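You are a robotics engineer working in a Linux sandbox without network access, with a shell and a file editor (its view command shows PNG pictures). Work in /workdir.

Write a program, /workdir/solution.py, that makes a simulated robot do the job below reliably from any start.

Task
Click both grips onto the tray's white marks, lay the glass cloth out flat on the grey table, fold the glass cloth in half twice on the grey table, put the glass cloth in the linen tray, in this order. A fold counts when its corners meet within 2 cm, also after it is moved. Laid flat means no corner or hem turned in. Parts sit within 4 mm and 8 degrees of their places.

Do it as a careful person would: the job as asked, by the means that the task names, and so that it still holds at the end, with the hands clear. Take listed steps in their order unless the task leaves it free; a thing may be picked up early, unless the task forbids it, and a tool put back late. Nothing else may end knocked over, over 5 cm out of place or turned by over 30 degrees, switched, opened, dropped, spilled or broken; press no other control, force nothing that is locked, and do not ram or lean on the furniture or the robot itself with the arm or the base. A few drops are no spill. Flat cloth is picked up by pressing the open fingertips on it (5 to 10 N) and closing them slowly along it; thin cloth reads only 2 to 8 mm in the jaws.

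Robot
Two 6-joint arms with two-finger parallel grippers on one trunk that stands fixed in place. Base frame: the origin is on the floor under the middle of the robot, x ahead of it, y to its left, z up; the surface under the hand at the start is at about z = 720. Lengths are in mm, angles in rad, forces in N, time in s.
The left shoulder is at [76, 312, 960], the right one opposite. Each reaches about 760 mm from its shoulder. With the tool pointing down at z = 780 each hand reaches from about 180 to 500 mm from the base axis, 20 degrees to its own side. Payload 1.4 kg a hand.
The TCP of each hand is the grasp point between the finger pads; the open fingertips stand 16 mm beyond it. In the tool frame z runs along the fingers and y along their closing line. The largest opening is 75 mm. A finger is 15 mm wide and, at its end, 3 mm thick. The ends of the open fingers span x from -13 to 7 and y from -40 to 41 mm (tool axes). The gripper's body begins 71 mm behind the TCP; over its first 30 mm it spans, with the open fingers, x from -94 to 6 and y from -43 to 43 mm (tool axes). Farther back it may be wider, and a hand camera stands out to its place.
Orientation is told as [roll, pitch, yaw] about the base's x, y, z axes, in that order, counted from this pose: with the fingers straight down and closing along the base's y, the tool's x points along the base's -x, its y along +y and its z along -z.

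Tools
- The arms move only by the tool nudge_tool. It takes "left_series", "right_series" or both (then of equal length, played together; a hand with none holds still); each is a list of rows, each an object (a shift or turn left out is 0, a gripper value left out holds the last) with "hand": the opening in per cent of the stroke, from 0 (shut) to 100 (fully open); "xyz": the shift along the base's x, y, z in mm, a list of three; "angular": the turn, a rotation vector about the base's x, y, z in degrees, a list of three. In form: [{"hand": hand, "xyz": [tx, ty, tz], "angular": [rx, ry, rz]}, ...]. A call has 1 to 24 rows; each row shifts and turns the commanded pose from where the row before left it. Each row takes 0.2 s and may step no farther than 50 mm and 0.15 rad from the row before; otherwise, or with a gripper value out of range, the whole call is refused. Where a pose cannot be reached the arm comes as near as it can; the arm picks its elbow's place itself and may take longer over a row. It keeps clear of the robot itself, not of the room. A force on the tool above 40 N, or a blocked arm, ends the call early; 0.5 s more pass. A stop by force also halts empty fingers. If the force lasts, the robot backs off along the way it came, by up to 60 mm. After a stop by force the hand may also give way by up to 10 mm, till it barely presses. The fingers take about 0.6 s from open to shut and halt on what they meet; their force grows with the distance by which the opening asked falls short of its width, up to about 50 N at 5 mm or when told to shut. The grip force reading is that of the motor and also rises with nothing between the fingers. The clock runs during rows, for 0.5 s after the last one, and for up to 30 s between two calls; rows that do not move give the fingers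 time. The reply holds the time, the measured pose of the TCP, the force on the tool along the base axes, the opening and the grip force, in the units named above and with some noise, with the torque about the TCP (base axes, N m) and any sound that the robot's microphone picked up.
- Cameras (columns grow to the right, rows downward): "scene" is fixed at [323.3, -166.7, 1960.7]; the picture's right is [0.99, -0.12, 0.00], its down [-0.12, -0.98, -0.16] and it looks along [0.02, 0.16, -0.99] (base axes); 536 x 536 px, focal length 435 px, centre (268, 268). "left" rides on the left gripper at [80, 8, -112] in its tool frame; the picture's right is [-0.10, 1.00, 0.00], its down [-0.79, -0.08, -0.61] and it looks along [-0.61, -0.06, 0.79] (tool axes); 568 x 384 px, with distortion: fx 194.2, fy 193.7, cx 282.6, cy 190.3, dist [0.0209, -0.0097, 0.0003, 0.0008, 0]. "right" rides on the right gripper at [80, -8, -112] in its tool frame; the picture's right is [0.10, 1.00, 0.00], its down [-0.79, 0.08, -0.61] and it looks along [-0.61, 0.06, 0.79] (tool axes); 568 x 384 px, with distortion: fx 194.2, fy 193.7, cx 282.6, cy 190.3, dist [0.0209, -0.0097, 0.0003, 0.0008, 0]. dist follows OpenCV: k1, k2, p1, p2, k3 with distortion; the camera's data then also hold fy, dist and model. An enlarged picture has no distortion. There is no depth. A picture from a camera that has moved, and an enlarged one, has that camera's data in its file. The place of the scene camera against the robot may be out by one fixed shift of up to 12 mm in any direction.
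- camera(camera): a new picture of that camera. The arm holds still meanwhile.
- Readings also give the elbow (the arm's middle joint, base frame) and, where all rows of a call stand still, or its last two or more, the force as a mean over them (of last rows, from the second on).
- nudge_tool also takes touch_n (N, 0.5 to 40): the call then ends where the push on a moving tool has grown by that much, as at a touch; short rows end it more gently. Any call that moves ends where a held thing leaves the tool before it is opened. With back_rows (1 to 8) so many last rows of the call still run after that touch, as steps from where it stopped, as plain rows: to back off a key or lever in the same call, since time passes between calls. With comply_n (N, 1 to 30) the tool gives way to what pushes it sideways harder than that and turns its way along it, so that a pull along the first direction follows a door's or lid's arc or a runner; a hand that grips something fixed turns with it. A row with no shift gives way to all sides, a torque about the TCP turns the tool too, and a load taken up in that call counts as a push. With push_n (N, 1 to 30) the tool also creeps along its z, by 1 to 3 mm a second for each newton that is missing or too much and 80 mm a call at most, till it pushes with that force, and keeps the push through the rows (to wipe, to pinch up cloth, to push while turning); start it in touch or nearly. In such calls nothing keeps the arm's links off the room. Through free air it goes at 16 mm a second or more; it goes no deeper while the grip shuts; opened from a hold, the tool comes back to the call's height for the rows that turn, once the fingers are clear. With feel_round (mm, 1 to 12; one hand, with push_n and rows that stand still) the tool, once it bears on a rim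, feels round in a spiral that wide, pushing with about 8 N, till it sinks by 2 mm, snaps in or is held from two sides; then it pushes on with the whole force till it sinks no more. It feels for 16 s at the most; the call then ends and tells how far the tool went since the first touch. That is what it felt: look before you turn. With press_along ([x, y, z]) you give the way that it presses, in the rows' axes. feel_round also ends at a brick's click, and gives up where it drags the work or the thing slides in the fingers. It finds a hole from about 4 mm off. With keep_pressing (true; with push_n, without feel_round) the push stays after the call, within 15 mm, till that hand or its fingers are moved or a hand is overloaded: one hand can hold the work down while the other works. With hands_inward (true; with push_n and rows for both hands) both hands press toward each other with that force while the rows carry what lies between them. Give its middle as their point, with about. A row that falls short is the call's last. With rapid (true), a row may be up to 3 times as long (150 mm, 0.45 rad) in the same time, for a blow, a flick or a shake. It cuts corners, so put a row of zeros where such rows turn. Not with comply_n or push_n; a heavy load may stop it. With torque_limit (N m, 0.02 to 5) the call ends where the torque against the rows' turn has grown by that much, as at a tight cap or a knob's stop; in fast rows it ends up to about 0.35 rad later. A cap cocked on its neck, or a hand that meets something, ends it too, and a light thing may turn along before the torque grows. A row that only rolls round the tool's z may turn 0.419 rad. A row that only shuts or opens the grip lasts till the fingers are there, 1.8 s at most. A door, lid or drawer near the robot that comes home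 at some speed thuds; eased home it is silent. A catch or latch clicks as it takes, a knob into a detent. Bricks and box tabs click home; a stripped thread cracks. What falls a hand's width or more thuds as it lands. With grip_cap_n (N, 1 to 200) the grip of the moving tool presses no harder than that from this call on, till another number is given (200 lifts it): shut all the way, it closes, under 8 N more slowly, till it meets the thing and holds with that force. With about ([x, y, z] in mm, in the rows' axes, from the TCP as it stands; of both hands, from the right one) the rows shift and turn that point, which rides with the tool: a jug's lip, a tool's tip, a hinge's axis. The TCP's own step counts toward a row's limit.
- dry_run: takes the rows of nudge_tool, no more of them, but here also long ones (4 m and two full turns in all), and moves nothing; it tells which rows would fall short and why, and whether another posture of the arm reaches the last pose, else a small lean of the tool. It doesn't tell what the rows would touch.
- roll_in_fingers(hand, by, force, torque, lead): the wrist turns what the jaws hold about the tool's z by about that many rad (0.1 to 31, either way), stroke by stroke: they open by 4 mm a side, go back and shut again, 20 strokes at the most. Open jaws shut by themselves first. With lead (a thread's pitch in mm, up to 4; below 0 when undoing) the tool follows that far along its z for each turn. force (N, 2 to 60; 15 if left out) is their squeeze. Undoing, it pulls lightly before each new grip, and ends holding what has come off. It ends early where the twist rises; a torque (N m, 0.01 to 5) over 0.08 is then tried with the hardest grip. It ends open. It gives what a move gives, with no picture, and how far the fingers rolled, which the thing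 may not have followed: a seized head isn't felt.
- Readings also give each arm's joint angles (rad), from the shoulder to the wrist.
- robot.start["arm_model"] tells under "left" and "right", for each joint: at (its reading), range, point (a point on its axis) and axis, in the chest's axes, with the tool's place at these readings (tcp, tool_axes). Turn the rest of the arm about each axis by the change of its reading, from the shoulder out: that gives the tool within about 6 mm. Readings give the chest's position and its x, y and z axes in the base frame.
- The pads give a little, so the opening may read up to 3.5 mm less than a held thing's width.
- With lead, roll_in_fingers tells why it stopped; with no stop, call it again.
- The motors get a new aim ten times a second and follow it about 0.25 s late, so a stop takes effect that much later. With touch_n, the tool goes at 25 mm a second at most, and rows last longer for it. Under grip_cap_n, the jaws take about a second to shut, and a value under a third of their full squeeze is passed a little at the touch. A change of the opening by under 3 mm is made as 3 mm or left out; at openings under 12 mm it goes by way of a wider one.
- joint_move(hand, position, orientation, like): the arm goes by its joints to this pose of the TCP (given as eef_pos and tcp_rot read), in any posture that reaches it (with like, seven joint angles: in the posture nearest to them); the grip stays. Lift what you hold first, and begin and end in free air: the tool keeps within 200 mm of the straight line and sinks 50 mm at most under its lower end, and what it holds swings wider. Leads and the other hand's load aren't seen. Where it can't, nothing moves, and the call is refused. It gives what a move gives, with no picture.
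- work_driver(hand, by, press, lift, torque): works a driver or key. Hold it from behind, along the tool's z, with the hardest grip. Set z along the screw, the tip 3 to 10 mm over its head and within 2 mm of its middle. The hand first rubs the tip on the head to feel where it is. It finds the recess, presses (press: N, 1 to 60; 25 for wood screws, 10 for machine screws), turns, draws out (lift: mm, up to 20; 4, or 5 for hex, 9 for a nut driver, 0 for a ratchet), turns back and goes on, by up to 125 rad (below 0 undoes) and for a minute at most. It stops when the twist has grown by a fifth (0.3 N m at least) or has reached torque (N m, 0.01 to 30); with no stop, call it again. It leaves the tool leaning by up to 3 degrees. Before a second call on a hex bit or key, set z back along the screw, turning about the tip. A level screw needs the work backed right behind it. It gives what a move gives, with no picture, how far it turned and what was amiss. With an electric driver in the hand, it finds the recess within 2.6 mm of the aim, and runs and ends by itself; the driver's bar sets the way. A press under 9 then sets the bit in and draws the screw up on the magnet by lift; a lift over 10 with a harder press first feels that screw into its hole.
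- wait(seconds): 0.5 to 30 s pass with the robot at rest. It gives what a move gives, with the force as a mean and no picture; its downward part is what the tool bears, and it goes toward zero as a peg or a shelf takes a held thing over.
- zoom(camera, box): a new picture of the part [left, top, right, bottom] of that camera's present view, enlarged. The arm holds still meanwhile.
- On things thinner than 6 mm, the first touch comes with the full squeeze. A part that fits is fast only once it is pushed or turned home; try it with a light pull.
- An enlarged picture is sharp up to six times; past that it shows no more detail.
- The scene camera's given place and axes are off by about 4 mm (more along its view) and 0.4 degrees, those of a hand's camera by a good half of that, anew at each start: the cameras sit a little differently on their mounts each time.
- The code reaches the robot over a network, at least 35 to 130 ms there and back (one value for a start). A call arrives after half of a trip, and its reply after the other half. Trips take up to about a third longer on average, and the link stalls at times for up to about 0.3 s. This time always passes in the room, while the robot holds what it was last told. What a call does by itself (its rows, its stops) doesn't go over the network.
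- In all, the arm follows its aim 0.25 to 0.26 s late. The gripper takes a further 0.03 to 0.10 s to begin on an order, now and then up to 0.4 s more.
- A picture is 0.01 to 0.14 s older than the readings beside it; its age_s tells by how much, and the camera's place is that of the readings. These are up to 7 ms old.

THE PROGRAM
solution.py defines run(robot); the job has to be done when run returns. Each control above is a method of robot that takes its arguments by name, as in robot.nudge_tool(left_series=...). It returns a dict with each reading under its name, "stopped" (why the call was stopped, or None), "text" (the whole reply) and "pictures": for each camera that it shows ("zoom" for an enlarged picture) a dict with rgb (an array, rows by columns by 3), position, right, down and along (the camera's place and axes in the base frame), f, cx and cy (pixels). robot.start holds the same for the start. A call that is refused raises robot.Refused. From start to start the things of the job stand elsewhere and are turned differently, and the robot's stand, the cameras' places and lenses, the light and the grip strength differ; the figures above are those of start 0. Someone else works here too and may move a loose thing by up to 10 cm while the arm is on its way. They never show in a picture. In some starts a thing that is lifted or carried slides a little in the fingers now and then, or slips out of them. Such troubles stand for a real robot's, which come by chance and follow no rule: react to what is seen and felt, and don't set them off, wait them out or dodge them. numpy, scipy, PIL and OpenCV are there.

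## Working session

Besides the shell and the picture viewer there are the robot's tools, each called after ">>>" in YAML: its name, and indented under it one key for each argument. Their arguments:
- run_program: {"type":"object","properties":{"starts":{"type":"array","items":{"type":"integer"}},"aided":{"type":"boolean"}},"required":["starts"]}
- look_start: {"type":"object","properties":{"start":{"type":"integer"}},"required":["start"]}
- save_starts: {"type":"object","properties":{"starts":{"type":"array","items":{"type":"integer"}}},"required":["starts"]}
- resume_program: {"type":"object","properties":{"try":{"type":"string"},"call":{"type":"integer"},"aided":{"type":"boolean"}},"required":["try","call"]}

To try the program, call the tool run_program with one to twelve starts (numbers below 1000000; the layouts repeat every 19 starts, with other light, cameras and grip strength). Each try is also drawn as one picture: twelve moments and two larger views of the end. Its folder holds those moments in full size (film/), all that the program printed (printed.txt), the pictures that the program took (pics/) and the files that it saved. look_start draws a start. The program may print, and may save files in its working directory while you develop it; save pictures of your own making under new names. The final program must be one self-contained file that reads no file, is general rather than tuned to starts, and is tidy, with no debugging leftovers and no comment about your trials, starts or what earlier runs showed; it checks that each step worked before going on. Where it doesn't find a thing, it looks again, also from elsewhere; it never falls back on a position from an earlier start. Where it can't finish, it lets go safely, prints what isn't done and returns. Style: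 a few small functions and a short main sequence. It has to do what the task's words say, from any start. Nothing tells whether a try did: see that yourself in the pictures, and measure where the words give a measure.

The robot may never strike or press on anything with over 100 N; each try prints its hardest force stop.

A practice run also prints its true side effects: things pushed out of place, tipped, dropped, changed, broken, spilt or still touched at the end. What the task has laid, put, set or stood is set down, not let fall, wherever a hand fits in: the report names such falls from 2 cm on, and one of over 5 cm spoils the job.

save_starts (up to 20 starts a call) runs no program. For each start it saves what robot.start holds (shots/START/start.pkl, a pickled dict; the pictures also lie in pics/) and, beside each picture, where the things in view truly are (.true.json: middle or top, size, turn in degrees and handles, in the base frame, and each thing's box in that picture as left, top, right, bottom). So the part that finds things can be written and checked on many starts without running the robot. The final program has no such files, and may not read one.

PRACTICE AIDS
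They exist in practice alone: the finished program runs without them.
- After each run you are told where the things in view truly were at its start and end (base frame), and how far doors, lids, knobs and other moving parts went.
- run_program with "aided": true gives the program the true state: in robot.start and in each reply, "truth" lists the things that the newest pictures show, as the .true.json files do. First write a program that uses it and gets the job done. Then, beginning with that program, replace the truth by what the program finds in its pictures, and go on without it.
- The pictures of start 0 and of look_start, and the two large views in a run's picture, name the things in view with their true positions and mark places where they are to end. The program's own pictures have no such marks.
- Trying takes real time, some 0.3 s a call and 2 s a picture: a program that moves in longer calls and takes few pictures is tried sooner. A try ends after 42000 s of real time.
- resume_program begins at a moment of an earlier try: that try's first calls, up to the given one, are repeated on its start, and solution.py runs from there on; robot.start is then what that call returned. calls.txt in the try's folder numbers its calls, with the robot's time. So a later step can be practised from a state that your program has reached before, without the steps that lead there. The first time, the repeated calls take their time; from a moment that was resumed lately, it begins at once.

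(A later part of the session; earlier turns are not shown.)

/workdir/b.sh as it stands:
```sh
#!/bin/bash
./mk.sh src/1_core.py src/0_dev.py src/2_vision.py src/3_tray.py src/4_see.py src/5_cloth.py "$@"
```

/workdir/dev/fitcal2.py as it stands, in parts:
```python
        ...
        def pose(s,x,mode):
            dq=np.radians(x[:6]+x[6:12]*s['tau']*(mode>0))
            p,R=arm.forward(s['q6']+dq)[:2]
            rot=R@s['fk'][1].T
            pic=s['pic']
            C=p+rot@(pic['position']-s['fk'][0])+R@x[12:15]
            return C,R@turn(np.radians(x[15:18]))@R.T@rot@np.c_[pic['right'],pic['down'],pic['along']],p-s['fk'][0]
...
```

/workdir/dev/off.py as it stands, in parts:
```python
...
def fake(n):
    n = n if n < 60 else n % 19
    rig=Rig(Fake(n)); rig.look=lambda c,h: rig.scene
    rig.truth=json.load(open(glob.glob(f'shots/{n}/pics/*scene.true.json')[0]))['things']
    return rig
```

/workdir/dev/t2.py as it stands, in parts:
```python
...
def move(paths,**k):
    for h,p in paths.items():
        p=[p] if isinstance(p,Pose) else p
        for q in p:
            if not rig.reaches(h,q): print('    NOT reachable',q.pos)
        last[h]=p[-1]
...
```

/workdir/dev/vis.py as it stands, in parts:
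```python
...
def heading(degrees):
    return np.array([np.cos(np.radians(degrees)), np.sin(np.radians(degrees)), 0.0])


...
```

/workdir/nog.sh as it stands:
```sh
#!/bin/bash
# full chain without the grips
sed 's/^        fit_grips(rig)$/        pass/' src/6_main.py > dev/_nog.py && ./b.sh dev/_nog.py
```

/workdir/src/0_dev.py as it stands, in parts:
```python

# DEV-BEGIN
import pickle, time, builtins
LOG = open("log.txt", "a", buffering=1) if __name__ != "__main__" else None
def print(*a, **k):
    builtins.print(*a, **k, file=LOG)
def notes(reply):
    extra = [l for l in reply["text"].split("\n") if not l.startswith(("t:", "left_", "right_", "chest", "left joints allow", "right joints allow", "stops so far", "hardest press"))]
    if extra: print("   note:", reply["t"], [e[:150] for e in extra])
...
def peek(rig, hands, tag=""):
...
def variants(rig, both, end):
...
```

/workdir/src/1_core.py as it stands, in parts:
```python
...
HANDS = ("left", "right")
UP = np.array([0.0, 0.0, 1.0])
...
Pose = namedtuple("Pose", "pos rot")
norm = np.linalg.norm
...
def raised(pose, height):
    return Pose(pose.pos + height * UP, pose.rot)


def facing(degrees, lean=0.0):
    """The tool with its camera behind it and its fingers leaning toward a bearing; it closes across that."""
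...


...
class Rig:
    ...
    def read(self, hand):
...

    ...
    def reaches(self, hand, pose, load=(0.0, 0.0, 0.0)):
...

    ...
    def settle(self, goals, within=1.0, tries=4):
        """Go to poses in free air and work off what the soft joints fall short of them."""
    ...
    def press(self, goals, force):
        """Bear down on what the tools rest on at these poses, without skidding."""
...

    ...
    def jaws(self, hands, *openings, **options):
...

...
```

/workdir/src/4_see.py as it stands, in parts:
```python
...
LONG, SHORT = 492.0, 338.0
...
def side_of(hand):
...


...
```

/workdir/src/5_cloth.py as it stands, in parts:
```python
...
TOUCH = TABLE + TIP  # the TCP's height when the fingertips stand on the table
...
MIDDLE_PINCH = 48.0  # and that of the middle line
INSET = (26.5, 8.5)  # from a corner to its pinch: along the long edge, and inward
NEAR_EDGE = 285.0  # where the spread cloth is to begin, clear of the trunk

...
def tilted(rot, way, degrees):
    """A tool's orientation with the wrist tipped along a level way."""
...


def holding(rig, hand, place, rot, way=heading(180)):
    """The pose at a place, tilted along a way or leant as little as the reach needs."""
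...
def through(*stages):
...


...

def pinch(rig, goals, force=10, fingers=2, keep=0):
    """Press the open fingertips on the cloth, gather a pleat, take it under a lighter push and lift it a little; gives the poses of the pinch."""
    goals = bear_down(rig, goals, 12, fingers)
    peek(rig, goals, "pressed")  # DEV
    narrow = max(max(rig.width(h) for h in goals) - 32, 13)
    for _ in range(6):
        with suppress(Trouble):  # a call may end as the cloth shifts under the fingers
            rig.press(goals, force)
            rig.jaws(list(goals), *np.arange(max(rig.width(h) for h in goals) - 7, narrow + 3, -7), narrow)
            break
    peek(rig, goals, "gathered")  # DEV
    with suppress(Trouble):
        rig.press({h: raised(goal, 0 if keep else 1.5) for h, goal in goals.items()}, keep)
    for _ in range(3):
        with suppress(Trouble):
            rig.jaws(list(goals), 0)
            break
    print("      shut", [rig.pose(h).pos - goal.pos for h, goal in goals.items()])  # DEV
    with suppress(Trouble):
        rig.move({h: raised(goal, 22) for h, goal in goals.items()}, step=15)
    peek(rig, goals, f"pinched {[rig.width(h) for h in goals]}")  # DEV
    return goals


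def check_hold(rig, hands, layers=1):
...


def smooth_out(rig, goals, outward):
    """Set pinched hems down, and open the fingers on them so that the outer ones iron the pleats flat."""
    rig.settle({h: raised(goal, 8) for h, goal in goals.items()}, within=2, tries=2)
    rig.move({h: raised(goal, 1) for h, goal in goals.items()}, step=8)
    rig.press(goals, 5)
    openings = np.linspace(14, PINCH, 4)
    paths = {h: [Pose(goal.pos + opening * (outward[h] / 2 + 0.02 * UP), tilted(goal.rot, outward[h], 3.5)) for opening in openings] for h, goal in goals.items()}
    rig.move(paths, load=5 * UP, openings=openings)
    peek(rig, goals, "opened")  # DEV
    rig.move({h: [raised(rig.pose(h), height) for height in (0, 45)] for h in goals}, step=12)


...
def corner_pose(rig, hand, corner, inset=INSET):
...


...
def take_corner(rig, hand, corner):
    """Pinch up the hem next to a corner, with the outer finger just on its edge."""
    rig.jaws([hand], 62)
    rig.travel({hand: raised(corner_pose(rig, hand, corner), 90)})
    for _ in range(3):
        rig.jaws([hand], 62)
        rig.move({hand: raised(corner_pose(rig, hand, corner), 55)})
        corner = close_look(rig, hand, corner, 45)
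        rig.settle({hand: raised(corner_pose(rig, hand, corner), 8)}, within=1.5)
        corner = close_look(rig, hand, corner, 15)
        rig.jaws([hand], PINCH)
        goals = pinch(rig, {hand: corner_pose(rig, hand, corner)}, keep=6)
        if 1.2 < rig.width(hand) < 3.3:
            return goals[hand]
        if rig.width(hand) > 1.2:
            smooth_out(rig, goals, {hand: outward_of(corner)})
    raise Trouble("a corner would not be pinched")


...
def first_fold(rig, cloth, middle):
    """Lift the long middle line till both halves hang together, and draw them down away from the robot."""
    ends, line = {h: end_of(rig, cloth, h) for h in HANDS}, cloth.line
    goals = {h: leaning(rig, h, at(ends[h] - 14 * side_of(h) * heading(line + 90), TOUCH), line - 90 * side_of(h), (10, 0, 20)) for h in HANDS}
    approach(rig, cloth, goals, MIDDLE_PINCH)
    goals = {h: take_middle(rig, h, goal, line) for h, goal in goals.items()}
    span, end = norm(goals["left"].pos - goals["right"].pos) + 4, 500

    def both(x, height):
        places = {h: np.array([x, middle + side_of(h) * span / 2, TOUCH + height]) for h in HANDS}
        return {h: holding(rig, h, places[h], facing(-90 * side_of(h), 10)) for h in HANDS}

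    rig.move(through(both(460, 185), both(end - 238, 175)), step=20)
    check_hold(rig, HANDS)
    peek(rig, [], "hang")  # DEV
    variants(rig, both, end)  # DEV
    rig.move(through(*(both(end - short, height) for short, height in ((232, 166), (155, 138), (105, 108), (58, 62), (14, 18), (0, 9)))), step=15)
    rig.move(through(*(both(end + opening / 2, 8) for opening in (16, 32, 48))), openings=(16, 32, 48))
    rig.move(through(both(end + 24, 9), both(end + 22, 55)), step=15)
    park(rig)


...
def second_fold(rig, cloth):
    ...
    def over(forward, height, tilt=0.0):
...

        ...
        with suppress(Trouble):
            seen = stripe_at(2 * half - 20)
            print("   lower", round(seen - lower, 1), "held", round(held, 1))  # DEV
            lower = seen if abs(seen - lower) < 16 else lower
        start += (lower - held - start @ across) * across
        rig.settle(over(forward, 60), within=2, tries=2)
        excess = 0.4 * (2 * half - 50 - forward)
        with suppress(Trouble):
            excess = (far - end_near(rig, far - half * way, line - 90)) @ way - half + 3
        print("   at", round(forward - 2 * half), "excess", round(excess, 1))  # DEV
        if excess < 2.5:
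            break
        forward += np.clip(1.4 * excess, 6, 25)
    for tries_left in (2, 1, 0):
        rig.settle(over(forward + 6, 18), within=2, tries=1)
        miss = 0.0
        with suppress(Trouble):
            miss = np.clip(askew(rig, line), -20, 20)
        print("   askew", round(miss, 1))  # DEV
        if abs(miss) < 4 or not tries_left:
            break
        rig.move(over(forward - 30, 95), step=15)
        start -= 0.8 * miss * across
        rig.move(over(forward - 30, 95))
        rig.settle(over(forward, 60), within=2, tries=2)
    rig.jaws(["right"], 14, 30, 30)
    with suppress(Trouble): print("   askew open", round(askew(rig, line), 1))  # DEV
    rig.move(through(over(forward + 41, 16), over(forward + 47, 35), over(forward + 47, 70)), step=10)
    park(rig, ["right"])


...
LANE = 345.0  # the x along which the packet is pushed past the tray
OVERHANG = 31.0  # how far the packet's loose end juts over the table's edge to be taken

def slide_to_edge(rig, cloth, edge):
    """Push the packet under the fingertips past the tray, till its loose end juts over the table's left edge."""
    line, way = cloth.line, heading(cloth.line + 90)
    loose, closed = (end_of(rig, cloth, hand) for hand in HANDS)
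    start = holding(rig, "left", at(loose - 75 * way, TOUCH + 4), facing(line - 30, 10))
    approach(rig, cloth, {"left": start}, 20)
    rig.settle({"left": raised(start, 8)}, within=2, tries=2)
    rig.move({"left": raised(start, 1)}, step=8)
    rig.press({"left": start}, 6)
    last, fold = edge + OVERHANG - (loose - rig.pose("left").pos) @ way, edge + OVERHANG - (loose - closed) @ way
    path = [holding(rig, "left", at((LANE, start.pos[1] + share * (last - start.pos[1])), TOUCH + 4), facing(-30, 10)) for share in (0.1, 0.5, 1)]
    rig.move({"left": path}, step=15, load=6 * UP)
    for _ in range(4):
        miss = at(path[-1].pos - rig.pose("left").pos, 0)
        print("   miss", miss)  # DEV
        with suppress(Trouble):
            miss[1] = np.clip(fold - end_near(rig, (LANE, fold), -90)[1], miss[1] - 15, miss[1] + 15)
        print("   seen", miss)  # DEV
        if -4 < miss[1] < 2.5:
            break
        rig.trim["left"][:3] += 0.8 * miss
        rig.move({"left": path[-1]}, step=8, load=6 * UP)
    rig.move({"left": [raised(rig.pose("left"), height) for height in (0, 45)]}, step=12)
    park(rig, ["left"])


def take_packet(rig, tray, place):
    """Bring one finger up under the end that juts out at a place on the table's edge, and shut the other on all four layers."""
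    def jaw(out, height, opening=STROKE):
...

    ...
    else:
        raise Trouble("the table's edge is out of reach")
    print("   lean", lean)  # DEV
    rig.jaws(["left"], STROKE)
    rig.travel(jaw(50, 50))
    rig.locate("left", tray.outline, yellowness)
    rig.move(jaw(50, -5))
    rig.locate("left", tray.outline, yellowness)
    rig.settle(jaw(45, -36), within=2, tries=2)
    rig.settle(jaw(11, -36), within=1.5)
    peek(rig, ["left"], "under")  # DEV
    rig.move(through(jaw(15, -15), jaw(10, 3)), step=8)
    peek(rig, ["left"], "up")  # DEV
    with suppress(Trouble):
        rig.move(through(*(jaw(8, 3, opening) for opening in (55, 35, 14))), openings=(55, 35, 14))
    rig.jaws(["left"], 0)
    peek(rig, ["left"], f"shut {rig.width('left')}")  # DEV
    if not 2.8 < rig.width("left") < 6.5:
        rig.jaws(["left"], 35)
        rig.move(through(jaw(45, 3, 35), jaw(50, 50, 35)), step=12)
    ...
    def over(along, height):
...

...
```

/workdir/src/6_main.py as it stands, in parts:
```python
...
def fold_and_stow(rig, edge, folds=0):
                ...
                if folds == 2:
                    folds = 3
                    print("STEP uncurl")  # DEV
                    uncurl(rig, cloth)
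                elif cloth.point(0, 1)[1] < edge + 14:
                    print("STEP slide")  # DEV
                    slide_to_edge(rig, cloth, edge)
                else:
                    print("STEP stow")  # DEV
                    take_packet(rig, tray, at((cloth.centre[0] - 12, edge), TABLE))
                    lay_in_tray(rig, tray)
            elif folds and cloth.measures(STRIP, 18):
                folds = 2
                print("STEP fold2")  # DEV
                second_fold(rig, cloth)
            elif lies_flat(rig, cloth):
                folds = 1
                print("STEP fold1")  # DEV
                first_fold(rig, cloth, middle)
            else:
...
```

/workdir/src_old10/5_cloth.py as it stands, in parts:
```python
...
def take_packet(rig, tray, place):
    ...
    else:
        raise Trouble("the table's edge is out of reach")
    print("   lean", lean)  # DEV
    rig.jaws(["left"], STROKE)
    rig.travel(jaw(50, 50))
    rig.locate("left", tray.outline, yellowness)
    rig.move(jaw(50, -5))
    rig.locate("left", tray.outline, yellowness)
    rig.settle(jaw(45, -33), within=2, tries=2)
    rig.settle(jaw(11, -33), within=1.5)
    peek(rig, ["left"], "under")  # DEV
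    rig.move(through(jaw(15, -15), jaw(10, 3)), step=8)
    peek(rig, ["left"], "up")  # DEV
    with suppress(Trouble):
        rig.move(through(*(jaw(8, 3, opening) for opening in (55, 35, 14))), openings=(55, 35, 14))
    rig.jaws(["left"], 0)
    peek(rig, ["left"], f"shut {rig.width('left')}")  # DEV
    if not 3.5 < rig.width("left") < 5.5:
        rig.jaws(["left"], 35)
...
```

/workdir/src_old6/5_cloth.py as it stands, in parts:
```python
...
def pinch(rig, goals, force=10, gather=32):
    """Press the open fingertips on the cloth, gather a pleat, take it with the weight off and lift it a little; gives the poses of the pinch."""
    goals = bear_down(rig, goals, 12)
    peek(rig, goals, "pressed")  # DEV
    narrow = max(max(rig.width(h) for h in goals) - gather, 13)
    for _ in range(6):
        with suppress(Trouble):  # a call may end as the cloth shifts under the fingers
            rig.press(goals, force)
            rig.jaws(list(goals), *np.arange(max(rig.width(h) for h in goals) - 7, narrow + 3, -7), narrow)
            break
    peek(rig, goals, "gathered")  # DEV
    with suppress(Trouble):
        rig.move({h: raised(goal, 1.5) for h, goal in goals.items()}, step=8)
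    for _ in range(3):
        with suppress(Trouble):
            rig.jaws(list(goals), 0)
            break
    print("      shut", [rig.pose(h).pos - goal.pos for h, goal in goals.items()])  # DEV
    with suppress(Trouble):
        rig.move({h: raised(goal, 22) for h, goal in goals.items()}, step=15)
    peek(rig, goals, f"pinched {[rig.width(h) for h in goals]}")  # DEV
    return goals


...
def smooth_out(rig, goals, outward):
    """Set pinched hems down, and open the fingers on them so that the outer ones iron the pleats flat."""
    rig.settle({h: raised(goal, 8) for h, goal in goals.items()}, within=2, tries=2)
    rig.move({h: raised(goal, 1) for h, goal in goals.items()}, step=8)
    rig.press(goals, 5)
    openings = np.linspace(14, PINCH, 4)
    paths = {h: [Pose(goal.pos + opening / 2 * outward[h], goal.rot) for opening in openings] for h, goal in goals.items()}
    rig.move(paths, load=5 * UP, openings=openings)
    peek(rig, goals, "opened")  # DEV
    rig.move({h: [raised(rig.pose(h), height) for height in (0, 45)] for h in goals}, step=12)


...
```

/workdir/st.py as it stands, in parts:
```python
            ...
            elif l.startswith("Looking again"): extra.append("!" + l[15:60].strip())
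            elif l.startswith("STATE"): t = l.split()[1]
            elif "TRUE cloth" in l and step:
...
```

View /workdir/m.png

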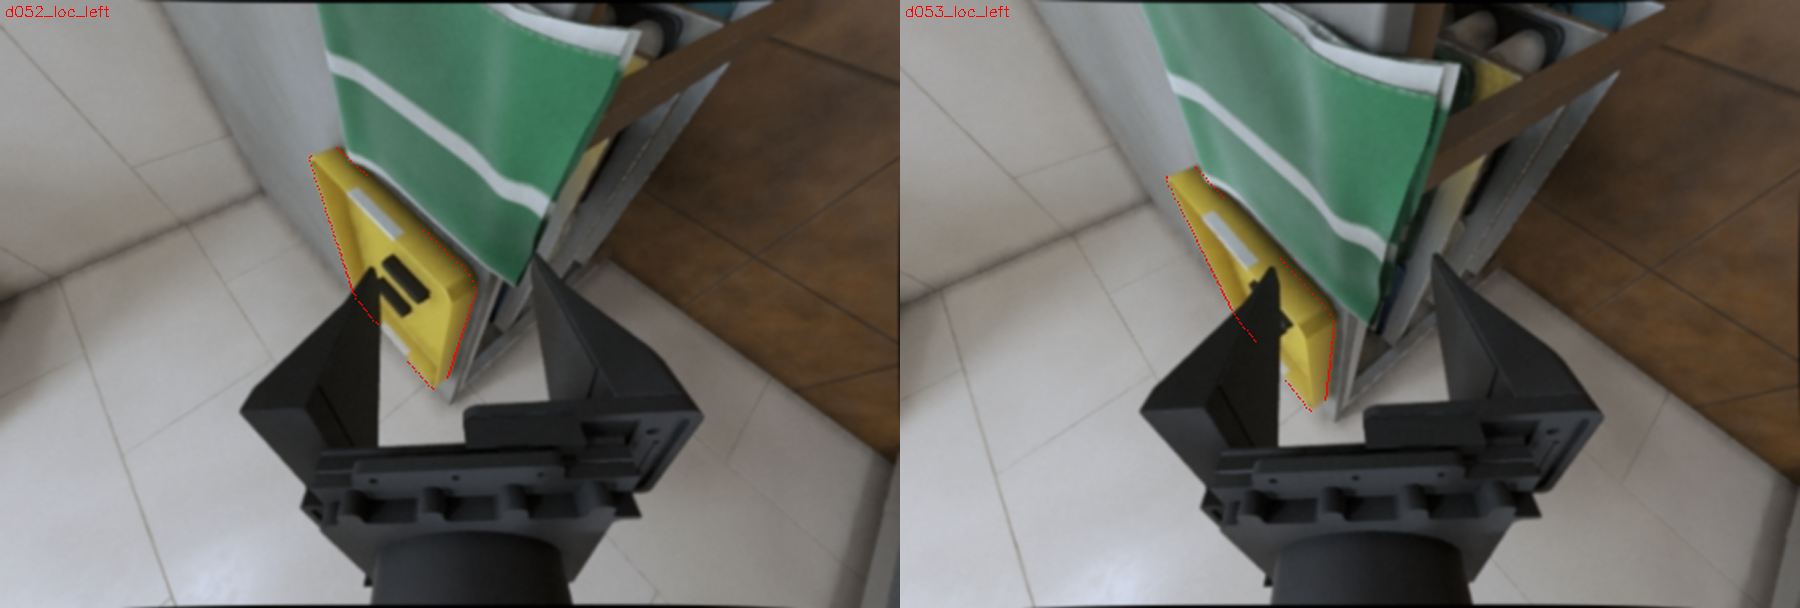

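```bash
cd /workdir && cat dev/off.py | head -40; cat > dev/t11.py <<'E'
exec(open("dev/off.py").read())
rig=fake(0)
for mid in (-45,-100,-160,-200):
  for x,h in ((262,175),(345,138),(442,62),(480,9),(500,9),(524,9)):
    row=[]
    for hand in HANDS:
      for yaw in (0,25):
        ok=[t for t in range(0,50,5) if rig.reaches(hand,Pose(np.array([x,mid+side_of(hand)*233,TOUCH+h]),tilted(facing(side_of(hand)*(yaw-90),10),heading(0),t)))]
        row.append((ok[0],ok[-1]) if ok else None)
    print(mid,x,h,row)
E
./nog.sh; python3 dev/t11.py
```

```text
# offline helper: load the sources with a fake robot made from a saved start
import sys,pickle,json,glob,builtins,os
os.chdir('/workdir')
for f in ('1_core','0_dev','2_vision','3_tray','4_see','5_cloth','6_main'): exec(open(f'src/{f}.py').read())
def save(*a): pass
class Fake:
    def __init__(s,n): s.start=pickle.load(open(f'shots/{n}/start.pkl','rb'))
def fake(n):
    n = n if n < 60 else n % 19
    rig=Rig(Fake(n)); rig.look=lambda c,h: rig.scene
    rig.truth=json.load(open(glob.glob(f'shots/{n}/pics/*scene.true.json')[0]))['things']
    return rig
built
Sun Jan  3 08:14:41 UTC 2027
-45 262 175 [(0, 30), (5, 35), (0, 25), (5, 30)]
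-45 345 138 [(0, 25), (0, 30), (0, 25), (0, 30)]
-45 442 62 [(0, 20), (0, 25), (0, 25), (0, 25)]
-45 480 9 [(0, 20), (0, 20), (0, 20), (0, 20)]
-45 500 9 [(0, 15), (0, 15), (0, 15), (0, 20)]
-45 524 9 [(0, 10), (0, 10), (0, 15), (0, 15)]
-100 262 175 [(0, 30), (5, 35), (0, 25), (5, 30)]
-100 345 138 [(0, 25), (0, 30), (0, 25), (0, 30)]
-100 442 62 [(0, 20), (0, 20), (0, 20), (0, 25)]
-100 480 9 [(0, 15), (0, 20), (0, 20), (0, 20)]
-100 500 9 [(0, 15), (0, 15), (0, 15), (0, 20)]
-100 524 9 [(0, 5), (0, 5), (0, 10), (0, 15)]
-160 262 175 [(0, 30), (5, 35), (0, 25), (5, 30)]
-160 345 138 [(0, 25), (0, 25), (0, 25), (0, 25)]
-160 442 62 [(0, 15), (0, 20), (0, 20), (0, 25)]
-160 480 9 [(0, 10), (0, 10), (0, 20), (0, 20)]
-160 500 9 [(0, 5), (0, 5), (0, 15), (0, 15)]
-160 524 9 [(0, 0), (0, 0), (0, 10), (0, 10)]
-200 262 175 [(0, 30), (5, 30), (20, 20), (0, 25)]
-200 345 138 [(0, 20), (0, 25), (0, 20), (0, 25)]
-200 442 62 [(0, 15), (0, 15), (0, 20), (0, 20)]
-200 480 9 [(0, 5), (0, 5), (0, 15), (0, 20)]
-200 500 9 [(0, 0), (0, 0), (0, 15), (0, 15)]
-200 524 9 [None, None, (0, 10), (0, 10)]
```

```bash
cd /workdir && python3 - <<'E'
import glob,re,numpy as np
for d in sorted(glob.glob("runs/15[678]_start*")+glob.glob("runs/148_start*")):
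    L=open(d+"/log.txt").read().split("\n")
    i=[k for k,l in enumerate(L) if l.startswith("STEP fold1")]
    if not i: continue
    lop={};pin=[];sh=[]
    for l in L[i[0]:]:
        if "lopsided" in l: p=l.split(); lop[p[1]]=(float(p[2]),float(p[3]))
        if "peek pinched" in l: pin.append(re.search(r"0-1 \[(.*?)\] 3-2 \[(.*?)\]",l).groups())
        if "TRUE cloth" in l:
            c=np.array(eval(l[l.index("[["):l.index("]]")+2])); break
    print(d[5:],{h:(round(sum(v)-14,1),round(v[0]-v[1])) for h,v in lop.items()},pin[-1] if pin else "",c[0]-c[1],c[3]-c[2])
E
```

```text
148_start48 {'left': (6.2, 115), 'right': (-2.0, 117)} ('-297   13    0', '-289   14    0') [-6  7  2] [-8  7  1]
148_start49 {'left': (0.5, 118), 'right': (0.2, 115)} ('-294    2    0', '-291    4    2') [-10   0   2] [-3  2  3]
148_start50 {'left': (3.7, 121), 'right': (2.7, 120)} ('-298    0    0', '-295    3    0') [-9  1  1] [-8  6  1]
148_start51 {'left': (-6.7, 128), 'right': (6.0, 114)} ('-309  -16    0', '-289   -9    1') [-11   0   1] [-10   7   0]
148_start52 {'left': (1.3, 119), 'right': (2.0, 120)} ('-295    4    0', '-296    3    3') [-60  40   0] [-65  16   3]
148_start53 {'left': (-0.7, 123), 'right': (-1.0, 115)} ('-296   -9    0', '-294   -5    0') [-10   0   1] [-4  2  2]
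148_start54 {'left': (0.5, 112)} ('-291   27    0', '-328   34    1') [-291   27    0] [-333   28    2]
148_start55 {'left': (-1.5, 116), 'right': (0.0, 112)} ('-295   -8    0', '-294   -7    3') [-7  0  2] [-8  2  3]
156_start40 {'left': (0.7, 119), 'right': (0.0, 117)} ('-296   -1    0', '-295   -2    0') [-8  2  1] [-4  2  1]
156_start47 {'left': (3.7, 115), 'right': (2.8, 123)} ('-294   -2    0', '-294    1    0') [-6 -1  2] [-5  5  5]
156_start52 {'left': (0.0, 118), 'right': (1.2, 115)} ('-296    5    0', '-293    6    0') [-9  4  1] [-7  9  4]
156_start54 {'left': (-4.3, 114), 'right': (-3.4, 119)} ('-293    1    1', '-294    1    0') [-8  4  1] [-1  4  2]
157_start45 {'left': (-2.3, 117), 'right': (-4.0, 118)} ('-294    0    0', '-296    3    1') [-8  5  2] [-9  7  0]
157_start59 {'left': (-4.2, 117), 'right': (-0.9, 120)} ('-294   -1    0', '-296    0    0') [-8  1  1] [-5  5  2]
157_start60 {'left': (-0.2, 118), 'right': (-1.2, 117)} ('-295   -4    0', '-296   -6    2') [-8  3  1] [-9  4  3]
157_start61 {'left': (-0.5, 118), 'right': (-4.3, 113)} ('-295    6    0', '-295    5    1') [-15   2   0] [-11   3   3]
157_start62 {'left': (8.5, 112), 'right': (1.3, 117)} ('-288    3    1', '-296    0    1') [-10   4   2] [-7  5  1]
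157_start63 {'left': (-1.3, 117), 'right': (-2.7, 114)} ('-291    8    0', '-295    8    4') [-15   3   4] [-7  4  6]
157_start66 {'left': (2.6, 117), 'right': (2.2, 118)} ('-294  -11    0', '-297  -11    1') [-8 -2  2] [-6  2  2]
157_start67 {'left': (3.2, 117), 'right': (-1.5, 114)} ('-293   10    0', '-295    8    1') [-20   3   0] [-9  3  0]
158_start64 {'left': (3.3, 116), 'right': (2.5, 116)} ('-292   20    0', '-288   24   12') [-7  1  1] [-8  3  6]
158_start65 {'left': (-2.2, 118), 'right': (-0.8, 120)} ('-292    0    0', '-296    2    6') [-12   4   0] [-12   5   2]
158_start71 {'left': (-5.3, 120), 'right': (0.8, 116)} ('-295   -4    2', '-294   -3    1') [-22  22   0] [-8  4  1]
158_start72 {'left': (-2.8, 117), 'right': (2.3, 119)} ('-295    7    0', '-292   12    2') [-8  1  0] [-6  4  1]
158_start73 {'left': (-3.7, 113), 'right': (-0.3, 114)} ('-294   -2    0', '-292   -2    2') [-21  21   0] [-5  2  2]
158_start74 {'left': (-0.5, 117), 'right': (-1.2, 115)} ('-290  -34    1', '-293  -27    1') [-18  13   1] [-17  -1   0]
158_start75 {'left': (-0.6, 117), 'right': (0.3, 113)} ('-293    4    0', '-296    7    0') [-3  2  2] [-9  5  1]
```

```bash
cd /workdir && cp -r src src_old12 && python3 - <<'E'
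s=open('src/5_cloth.py').read()
def R(a,b):
    global s
    assert s.count(a)==1,(a,s.count(a))
    s=s.replace(a,b)
R('''INSET = (26.5, 8.5)  # from a corner to its pinch: along the long edge, and inward
''','''INSET = (30.0, 9.0)  # from a corner to its pinch: along the long edge, and inward
''')
R("def pinch(rig, goals, force=10, fingers=2, keep=0):","def pinch(rig, goals, force=10, fingers=2):")
R("take it under a lighter push and lift","take it with the weight off and lift")
R("rig.press({h: raised(goal, 0 if keep else 1.5) for h, goal in goals.items()}, keep)","rig.move({h: raised(goal, 1.5) for h, goal in goals.items()}, step=8)")
R("Pose(goal.pos + opening * (outward[h] / 2 + 0.02 * UP), tilted(goal.rot, outward[h], 3.5))","Pose(goal.pos + opening / 2 * outward[h], goal.rot)")
R("goals = pinch(rig, {hand: corner_pose(rig, hand, corner)}, keep=6)","goals = pinch(rig, {hand: corner_pose(rig, hand, corner, (28 + 3 * (hand == 'right') + 3 * var(rig, 0), 9))})")
R('''    span, end = norm(goals["left"].pos - goals["right"].pos) + 4, 500

    def both(x, height):
        places = {h: np.array([x, middle + side_of(h) * span / 2, TOUCH + height]) for h in HANDS}
        return {h: holding(rig, h, places[h], facing(-90 * side_of(h), 10)) for h in HANDS}

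    rig.move(through(both(460, 185), both(end - 238, 175)), step=20)
    check_hold(rig, HANDS)
    peek(rig, [], "hang")  # DEV
    variants(rig, both, end)  # DEV
    rig.move(through(*(both(end - short, height) for short, height in ((232, 166), (155, 138), (105, 108), (58, 62), (14, 18), (0, 9)))), step=15)
''','''    span, end = norm(goals["left"].pos - goals["right"].pos) + 4 + 8 * var(rig, 1), 500

    def both(x, height):
        hanging = height > 100  # both ends are swept back and the left one lands first, or its corner would be run over
        places = {h: np.array([x, middle + side_of(h) * span / 2, TOUCH + height - 7 * side_of(h) * hanging]) for h in HANDS}
        return {h: holding(rig, h, places[h], facing(side_of(h) * (20 * hanging - 90), 10)) for h in HANDS}

    rig.move(through(both(460, 185), both(end - 238, 175)), step=20)
    check_hold(rig, HANDS)
    peek(rig, HANDS, "hang")  # DEV
    rig.move(through(*(both(end - short, height) for short, height in ((232, 166), (155, 138)))), step=15)
    peek(rig, HANDS, "touch")  # DEV
    rig.move(through(*(both(end - short, height) for short, height in ((105, 108), (58, 62), (14, 18), (0, 9)))), step=15)
''')
R("@ way - half + 3\n","@ way - half + 4.5\n")
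R('''    rig.jaws(["right"], 14, 30, 30)
''','''    rig.jaws(["right"], 14, 34, 34)
''')
R("rig.move(through(over(forward + 41, 16), over(forward + 47, 35), over(forward + 47, 70)), step=10)",
  "rig.move(through(over(forward + 12, 11), over(2 * half + 10, 11), over(2 * half + 16, 35), over(2 * half + 16, 70)), step=10)")
R("OVERHANG = 31.0","OVERHANG = 30.0")
R("edge + OVERHANG - (loose - closed) @ way","edge + OVERHANG - LONG / 2")
R("last, fold = edge + OVERHANG - (loose - rig.pose(\"left\").pos) @ way, edge + OVERHANG - LONG / 2\n","fold, trim = edge + OVERHANG - LONG / 2, rig.trim[\"left\"].copy()\n    last = fold + (rig.pose(\"left\").pos - closed) @ way\n")
R('''        rig.move({"left": path[-1]}, step=8, load=6 * UP)
    rig.move({"left": [raised(rig.pose("left"), height) for height in (0, 45)]}, step=12)
''','''        rig.move({"left": path[-1]}, step=8, load=6 * UP)
    rig.trim["left"], stop = trim, rig.pose("left")
    peek(rig, ["left"], "slid")  # DEV
    rig.press({"left": stop}, 6)  # the pull has to be off before the weight is, or the top layers would be drawn on
    rig.move({"left": [raised(stop, height) for height in (0, 45)]}, step=12)
''')
R('''    rig.settle(jaw(45, -36), within=2, tries=2)
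    rig.settle(jaw(11, -36), within=1.5)
''','''    rig.settle(jaw(45, -33), within=2, tries=2)
    rig.settle(jaw(11, -33), within=1.5)
''')
R("rig.move(through(jaw(15, -15), jaw(10, 3)), step=8)","rig.move(through(jaw(7, -22), jaw(8, -12), jaw(9, 3)), step=8)")
open('src/5_cloth.py','w').write(s)
s=open('src/0_dev.py').read()
s=s[:s.index("# DEV-BEGIN\ndef variants")]+'''# DEV-BEGIN
def var(rig, bit):
    if not hasattr(rig, "bits"):
        rig.bits = int(abs(rig.scene.centre[0]) * 10) % 4; print("   BITS", rig.bits & 1, rig.bits >> 1)
    return rig.bits >> bit & 1
# DEV-END
'''
open('src/0_dev.py','w').write(s)
s=open('src/6_main.py').read()
R('''                    print("STEP stow")  # DEV
''','''                    print("STEP stow")  # DEV
                    stows = locals().get("stows", 0) + 1  # DEV
                    if stows > 2: break  # DEV
''')
open('src/6_main.py','w').write(s)
s=open('st.py').read()
R('''            elif l.startswith("STATE")''','''            elif "BITS" in l: extra.append("B" + "".join(l.split()[1:]))
            elif l.startswith("STATE")''')
open('st.py','w').write(s)
E
./nog.sh
```

```text
built
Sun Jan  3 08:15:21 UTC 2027
```

>>> run_program:
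  starts: [61,63,64,65,67,68,70,71,73,76,77,78]
  aided: true

```text
start 61: the program ran to its end; ended at 263 s after 260 calls; force stops 0; side effects: none; picture: runs/163_start61/film.png
truly, at the start (base frame, mm): linen tray middle [390.0, 259.0, 740.0], turned -89.0 degrees; tray grip middle [339.0, 278.0, 736.0], turned -89.0 degrees; tray grip middle [440.0, 240.0, 736.0], turned -89.0 degrees; glass cloth middle [439.0, -268.0, 738.0], its own corners [[384.0, -154.0, 721.0], [526.0, -178.0, 721.0], [432.0, -300.0, 743.0], [275.0, -360.0, 722.0]], 30% lying open; grey table top [547.0, -61.0, 720.0], turned -90.0 degrees; linen tray top [390.0, 259.0, 725.0], turned 1.0 degrees
truly, at the end (base frame, mm): linen tray middle [615.0, 288.0, 740.0], turned -91.0 degrees; tray grip middle [565.0, 309.0, 736.0], turned -91.0 degrees; tray grip middle [664.0, 267.0, 736.0], turned -91.0 degrees; glass cloth middle [452.0, -143.0, 721.0], its own corners [[294.0, 109.0, 723.0], [623.0, 93.0, 721.0], [599.0, -399.0, 721.0], [293.0, -327.0, 721.0]], 96% lying open; grey table top [547.0, -61.0, 720.0], turned -90.0 degrees; linen tray top [615.0, 288.0, 725.0], turned -1.0 degrees
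FAILED the cloth is not folded in the tray

start 63: the program ran to its end; ended at 380 s after 403 calls; force stops 0; side effects: none; picture: runs/163_start63/film.png
truly, at the start (base frame, mm): linen tray middle [392.0, 369.0, 740.0], turned -91.0 degrees; tray grip middle [343.0, 390.0, 736.0], turned -91.0 degrees; tray grip middle [442.0, 348.0, 736.0], turned -91.0 degrees; glass cloth middle [439.0, -168.0, 738.0], its own corners [[384.0, -54.0, 721.0], [526.0, -78.0, 721.0], [432.0, -200.0, 743.0], [275.0, -260.0, 722.0]], 30% lying open; grey table top [547.0, 39.0, 720.0], turned -90.0 degrees; linen tray top [392.0, 369.0, 725.0], turned -1.0 degrees
truly, at the end (base frame, mm): linen tray middle [630.0, 376.0, 740.0], turned -90.0 degrees; tray grip middle [580.0, 396.0, 736.0], turned -90.0 degrees; tray grip middle [680.0, 356.0, 736.0], turned -90.0 degrees; glass cloth middle [368.0, 428.0, 723.0], its own corners [[284.0, 544.0, 711.0], [292.0, 543.0, 710.0], [293.0, 481.0, 734.0], [289.0, 496.0, 753.0]], 26% lying open; grey table top [547.0, 39.0, 720.0], turned -90.0 degrees; linen tray top [630.0, 376.0, 725.0], turned 0.0 degrees
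FAILED the cloth is not folded in the tray

start 64: the program ran to its end; ended at 407 s after 417 calls; force stops 0; side effects: none; picture: runs/163_start64/film.png
truly, at the start (base frame, mm): linen tray middle [392.0, 319.0, 740.0], turned -91.0 degrees; tray grip middle [343.0, 340.0, 736.0], turned -91.0 degrees; tray grip middle [442.0, 298.0, 736.0], turned -91.0 degrees; glass cloth middle [439.0, -218.0, 738.0], its own corners [[384.0, -104.0, 721.0], [526.0, -128.0, 721.0], [432.0, -250.0, 743.0], [275.0, -310.0, 722.0]], 30% lying open; grey table top [547.0, -11.0, 720.0], turned -90.0 degrees; linen tray top [392.0, 319.0, 725.0], turned -1.0 degrees
truly, at the end (base frame, mm): linen tray middle [399.0, 323.0, 740.0], turned -90.0 degrees; glass cloth middle [417.0, 335.0, 734.0], its own corners [[533.0, 413.0, 727.0], [528.0, 399.0, 726.0], [537.0, 409.0, 730.0], [539.0, 410.0, 727.0]], 25% lying open; grey table top [547.0, -11.0, 720.0], turned -90.0 degrees; linen tray top [399.0, 323.0, 725.0], turned 0.0 degrees

start 65: the program ran to its end; ended at 431 s after 412 calls; force stops 0; side effects: none; picture: runs/163_start65/film.png
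truly, at the start (base frame, mm): linen tray middle [446.0, 254.0, 740.0], turned -87.0 degrees; tray grip middle [395.0, 271.0, 736.0], turned -87.0 degrees; tray grip middle [497.0, 237.0, 736.0], turned -87.0 degrees; glass cloth middle [489.0, -268.0, 738.0], its own corners [[434.0, -154.0, 721.0], [576.0, -178.0, 721.0], [482.0, -300.0, 743.0], [325.0, -360.0, 722.0]], 30% lying open; grey table top [597.0, -61.0, 720.0], turned -90.0 degrees; linen tray top [446.0, 254.0, 725.0], turned 3.0 degrees
truly, at the end (base frame, mm): linen tray middle [451.0, 261.0, 740.0], turned -85.0 degrees; glass cloth middle [474.0, 271.0, 735.0], its own corners [[593.0, 362.0, 731.0], [595.0, 344.0, 726.0], [574.0, 354.0, 731.0], [575.0, 361.0, 728.0]], 26% lying open; grey table top [597.0, -61.0, 720.0], turned -90.0 degrees; linen tray top [451.0, 261.0, 725.0], turned 5.0 degrees

start 67: the program ran to its end; ended at 404 s after 400 calls; force stops 0; side effects: none; picture: runs/163_start67/film.png
truly, at the start (base frame, mm): linen tray middle [401.0, 353.0, 740.0], turned -92.0 degrees; tray grip middle [352.0, 375.0, 736.0], turned -92.0 degrees; tray grip middle [450.0, 331.0, 736.0], turned -92.0 degrees; glass cloth middle [439.0, -168.0, 738.0], its own corners [[384.0, -54.0, 721.0], [526.0, -78.0, 721.0], [432.0, -200.0, 743.0], [275.0, -260.0, 722.0]], 30% lying open; grey table top [547.0, 39.0, 720.0], turned -90.0 degrees; linen tray top [401.0, 353.0, 725.0], turned -2.0 degrees
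truly, at the end (base frame, mm): linen tray middle [410.0, 359.0, 740.0], turned -91.0 degrees; glass cloth middle [419.0, 374.0, 734.0], its own corners [[542.0, 456.0, 728.0], [536.0, 449.0, 726.0], [525.0, 454.0, 731.0], [526.0, 458.0, 729.0]], 25% lying open; grey table top [547.0, 39.0, 720.0], turned -90.0 degrees; linen tray top [410.0, 359.0, 725.0], turned -1.0 degrees

start 68: the program ran to its end; ended at 402 s after 426 calls; force stops 0; side effects: none; picture: runs/163_start68/film.png
truly, at the start (base frame, mm): linen tray middle [392.0, 298.0, 740.0], turned -86.0 degrees; tray grip middle [341.0, 314.0, 736.0], turned -86.0 degrees; tray grip middle [443.0, 281.0, 736.0], turned -86.0 degrees; glass cloth middle [439.0, -218.0, 738.0], its own corners [[384.0, -104.0, 721.0], [526.0, -128.0, 721.0], [432.0, -250.0, 743.0], [275.0, -310.0, 722.0]], 30% lying open; grey table top [547.0, -11.0, 720.0], turned -90.0 degrees; linen tray top [392.0, 298.0, 725.0], turned 4.0 degrees
truly, at the end (base frame, mm): linen tray middle [400.0, 304.0, 740.0], turned -85.0 degrees; glass cloth middle [413.0, 317.0, 734.0], its own corners [[522.0, 410.0, 727.0], [524.0, 399.0, 726.0], [516.0, 408.0, 732.0], [518.0, 414.0, 727.0]], 25% lying open; grey table top [547.0, -11.0, 720.0], turned -90.0 degrees; linen tray top [400.0, 304.0, 725.0], turned 5.0 degrees

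start 70: the program ran to its end; ended at 502 s after 496 calls; force stops 0; side effects: none; picture: runs/163_start70/film.png
truly, at the start (base frame, mm): linen tray middle [394.0, 358.0, 740.0], turned -94.0 degrees; tray grip middle [346.0, 382.0, 736.0], turned -94.0 degrees; tray grip middle [443.0, 335.0, 736.0], turned -94.0 degrees; glass cloth middle [439.0, -168.0, 738.0], its own corners [[384.0, -54.0, 721.0], [526.0, -78.0, 721.0], [432.0, -200.0, 743.0], [275.0, -260.0, 722.0]], 30% lying open; grey table top [547.0, 39.0, 720.0], turned -90.0 degrees; linen tray top [394.0, 358.0, 725.0], turned -4.0 degrees
truly, at the end (base frame, mm): linen tray middle [401.0, 364.0, 740.0], turned -93.0 degrees; tray grip middle [449.0, 341.0, 736.0], turned -93.0 degrees; glass cloth middle [308.0, 374.0, 739.0], its own corners [[527.0, 461.0, 728.0], [527.0, 456.0, 726.0], [113.0, 429.0, 689.0], [111.0, 410.0, 670.0]], 36% lying open; grey table top [547.0, 39.0, 720.0], turned -90.0 degrees; linen tray top [401.0, 364.0, 725.0], turned -3.0 degrees

start 71: the program ran to its end; ended at 412 s after 430 calls; force stops 0; side effects: none; picture: runs/163_start71/film.png
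truly, at the start (base frame, mm): linen tray middle [449.0, 234.0, 740.0], turned -84.0 degrees; tray grip middle [398.0, 249.0, 736.0], turned -84.0 degrees; tray grip middle [501.0, 220.0, 736.0], turned -84.0 degrees; glass cloth middle [489.0, -268.0, 738.0], its own corners [[434.0, -154.0, 721.0], [576.0, -178.0, 721.0], [482.0, -300.0, 743.0], [325.0, -360.0, 722.0]], 30% lying open; grey table top [597.0, -61.0, 720.0], turned -90.0 degrees; linen tray top [449.0, 234.0, 725.0], turned 6.0 degrees
truly, at the end (base frame, mm): linen tray middle [456.0, 242.0, 740.0], turned -81.0 degrees; glass cloth middle [467.0, 256.0, 734.0], its own corners [[569.0, 356.0, 728.0], [569.0, 346.0, 726.0], [566.0, 348.0, 736.0], [568.0, 351.0, 729.0]], 25% lying open; grey table top [597.0, -61.0, 720.0], turned -90.0 degrees; linen tray top [456.0, 242.0, 725.0], turned 9.0 degrees

start 73: the program ran to its end; ended at 524 s after 512 calls; force stops 0; side effects: none; picture: runs/163_start73/film.png
truly, at the start (base frame, mm): linen tray middle [400.0, 364.0, 740.0], turned -94.0 degrees; tray grip middle [352.0, 388.0, 736.0], turned -94.0 degrees; tray grip middle [448.0, 340.0, 736.0], turned -94.0 degrees; glass cloth middle [439.0, -168.0, 738.0], its own corners [[384.0, -54.0, 721.0], [526.0, -78.0, 721.0], [432.0, -200.0, 743.0], [275.0, -260.0, 722.0]], 30% lying open; grey table top [547.0, 39.0, 720.0], turned -90.0 degrees; linen tray top [400.0, 364.0, 725.0], turned -4.0 degrees
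truly, at the end (base frame, mm): linen tray middle [409.0, 368.0, 740.0], turned -93.0 degrees; glass cloth middle [412.0, 383.0, 737.0], its own corners [[556.0, 453.0, 727.0], [552.0, 447.0, 726.0], [293.0, 346.0, 739.0], [559.0, 428.0, 727.0]], 27% lying open; grey table top [547.0, 39.0, 720.0], turned -90.0 degrees; linen tray top [409.0, 368.0, 725.0], turned -3.0 degrees

start 76: the program ran to its end; ended at 316 s after 344 calls; force stops 0; side effects: none; picture: runs/163_start76/film.png
truly, at the start (base frame, mm): linen tray middle [442.0, 261.0, 740.0], turned -90.0 degrees; tray grip middle [393.0, 281.0, 736.0], turned -90.0 degrees; tray grip middle [492.0, 241.0, 736.0], turned -90.0 degrees; glass cloth middle [489.0, -268.0, 738.0], its own corners [[434.0, -154.0, 721.0], [576.0, -178.0, 721.0], [482.0, -300.0, 743.0], [325.0, -360.0, 722.0]], 30% lying open; grey table top [597.0, -61.0, 720.0], turned -90.0 degrees; linen tray top [442.0, 261.0, 725.0], turned 0.0 degrees
truly, at the end (base frame, mm): linen tray middle [611.0, 291.0, 740.0], turned -92.0 degrees; tray grip middle [562.0, 313.0, 736.0], turned -92.0 degrees; tray grip middle [660.0, 270.0, 736.0], turned -92.0 degrees; glass cloth middle [343.0, 329.0, 723.0], its own corners [[250.0, 441.0, 718.0], [257.0, 437.0, 717.0], [258.0, 435.0, 723.0], [254.0, 438.0, 720.0]], 26% lying open; grey table top [597.0, -61.0, 720.0], turned -90.0 degrees; linen tray top [611.0, 291.0, 725.0], turned -2.0 degrees
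FAILED the cloth is not folded in the tray

start 77: the program ran to its end; ended at 434 s after 446 calls; force stops 0; side effects: none; picture: runs/163_start77/film.png
truly, at the start (base frame, mm): linen tray middle [440.0, 248.0, 740.0], turned -91.0 degrees; tray grip middle [391.0, 270.0, 736.0], turned -91.0 degrees; tray grip middle [490.0, 227.0, 736.0], turned -91.0 degrees; glass cloth middle [489.0, -268.0, 738.0], its own corners [[434.0, -154.0, 721.0], [576.0, -178.0, 721.0], [482.0, -300.0, 743.0], [325.0, -360.0, 722.0]], 30% lying open; grey table top [597.0, -61.0, 720.0], turned -90.0 degrees; linen tray top [440.0, 248.0, 725.0], turned -1.0 degrees
truly, at the end (base frame, mm): linen tray middle [450.0, 254.0, 740.0], turned -89.0 degrees; glass cloth middle [471.0, 262.0, 736.0], its own corners [[581.0, 342.0, 727.0], [582.0, 329.0, 726.0], [589.0, 334.0, 729.0], [590.0, 336.0, 727.0]], 24% lying open; grey table top [597.0, -61.0, 720.0], turned -90.0 degrees; linen tray top [450.0, 254.0, 725.0], turned 1.0 degrees

start 78: the program ran to its end; ended at 405 s after 406 calls; force stops 0; side effects: none; picture: runs/163_start78/film.png
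truly, at the start (base frame, mm): linen tray middle [405.0, 291.0, 740.0], turned -80.0 degrees; tray grip middle [352.0, 303.0, 736.0], turned -80.0 degrees; tray grip middle [457.0, 280.0, 736.0], turned -80.0 degrees; glass cloth middle [439.0, -218.0, 738.0], its own corners [[384.0, -104.0, 721.0], [526.0, -128.0, 721.0], [432.0, -250.0, 743.0], [275.0, -310.0, 722.0]], 30% lying open; grey table top [547.0, -11.0, 720.0], turned -90.0 degrees; linen tray top [405.0, 291.0, 725.0], turned 10.0 degrees
truly, at the end (base frame, mm): linen tray middle [415.0, 297.0, 740.0], turned -79.0 degrees; glass cloth middle [444.0, 316.0, 734.0], its own corners [[550.0, 403.0, 732.0], [549.0, 402.0, 726.0], [535.0, 418.0, 730.0], [539.0, 420.0, 726.0]], 26% lying open; grey table top [547.0, -11.0, 720.0], turned -90.0 degrees; linen tray top [415.0, 297.0, 725.0], turned 11.0 degrees
```

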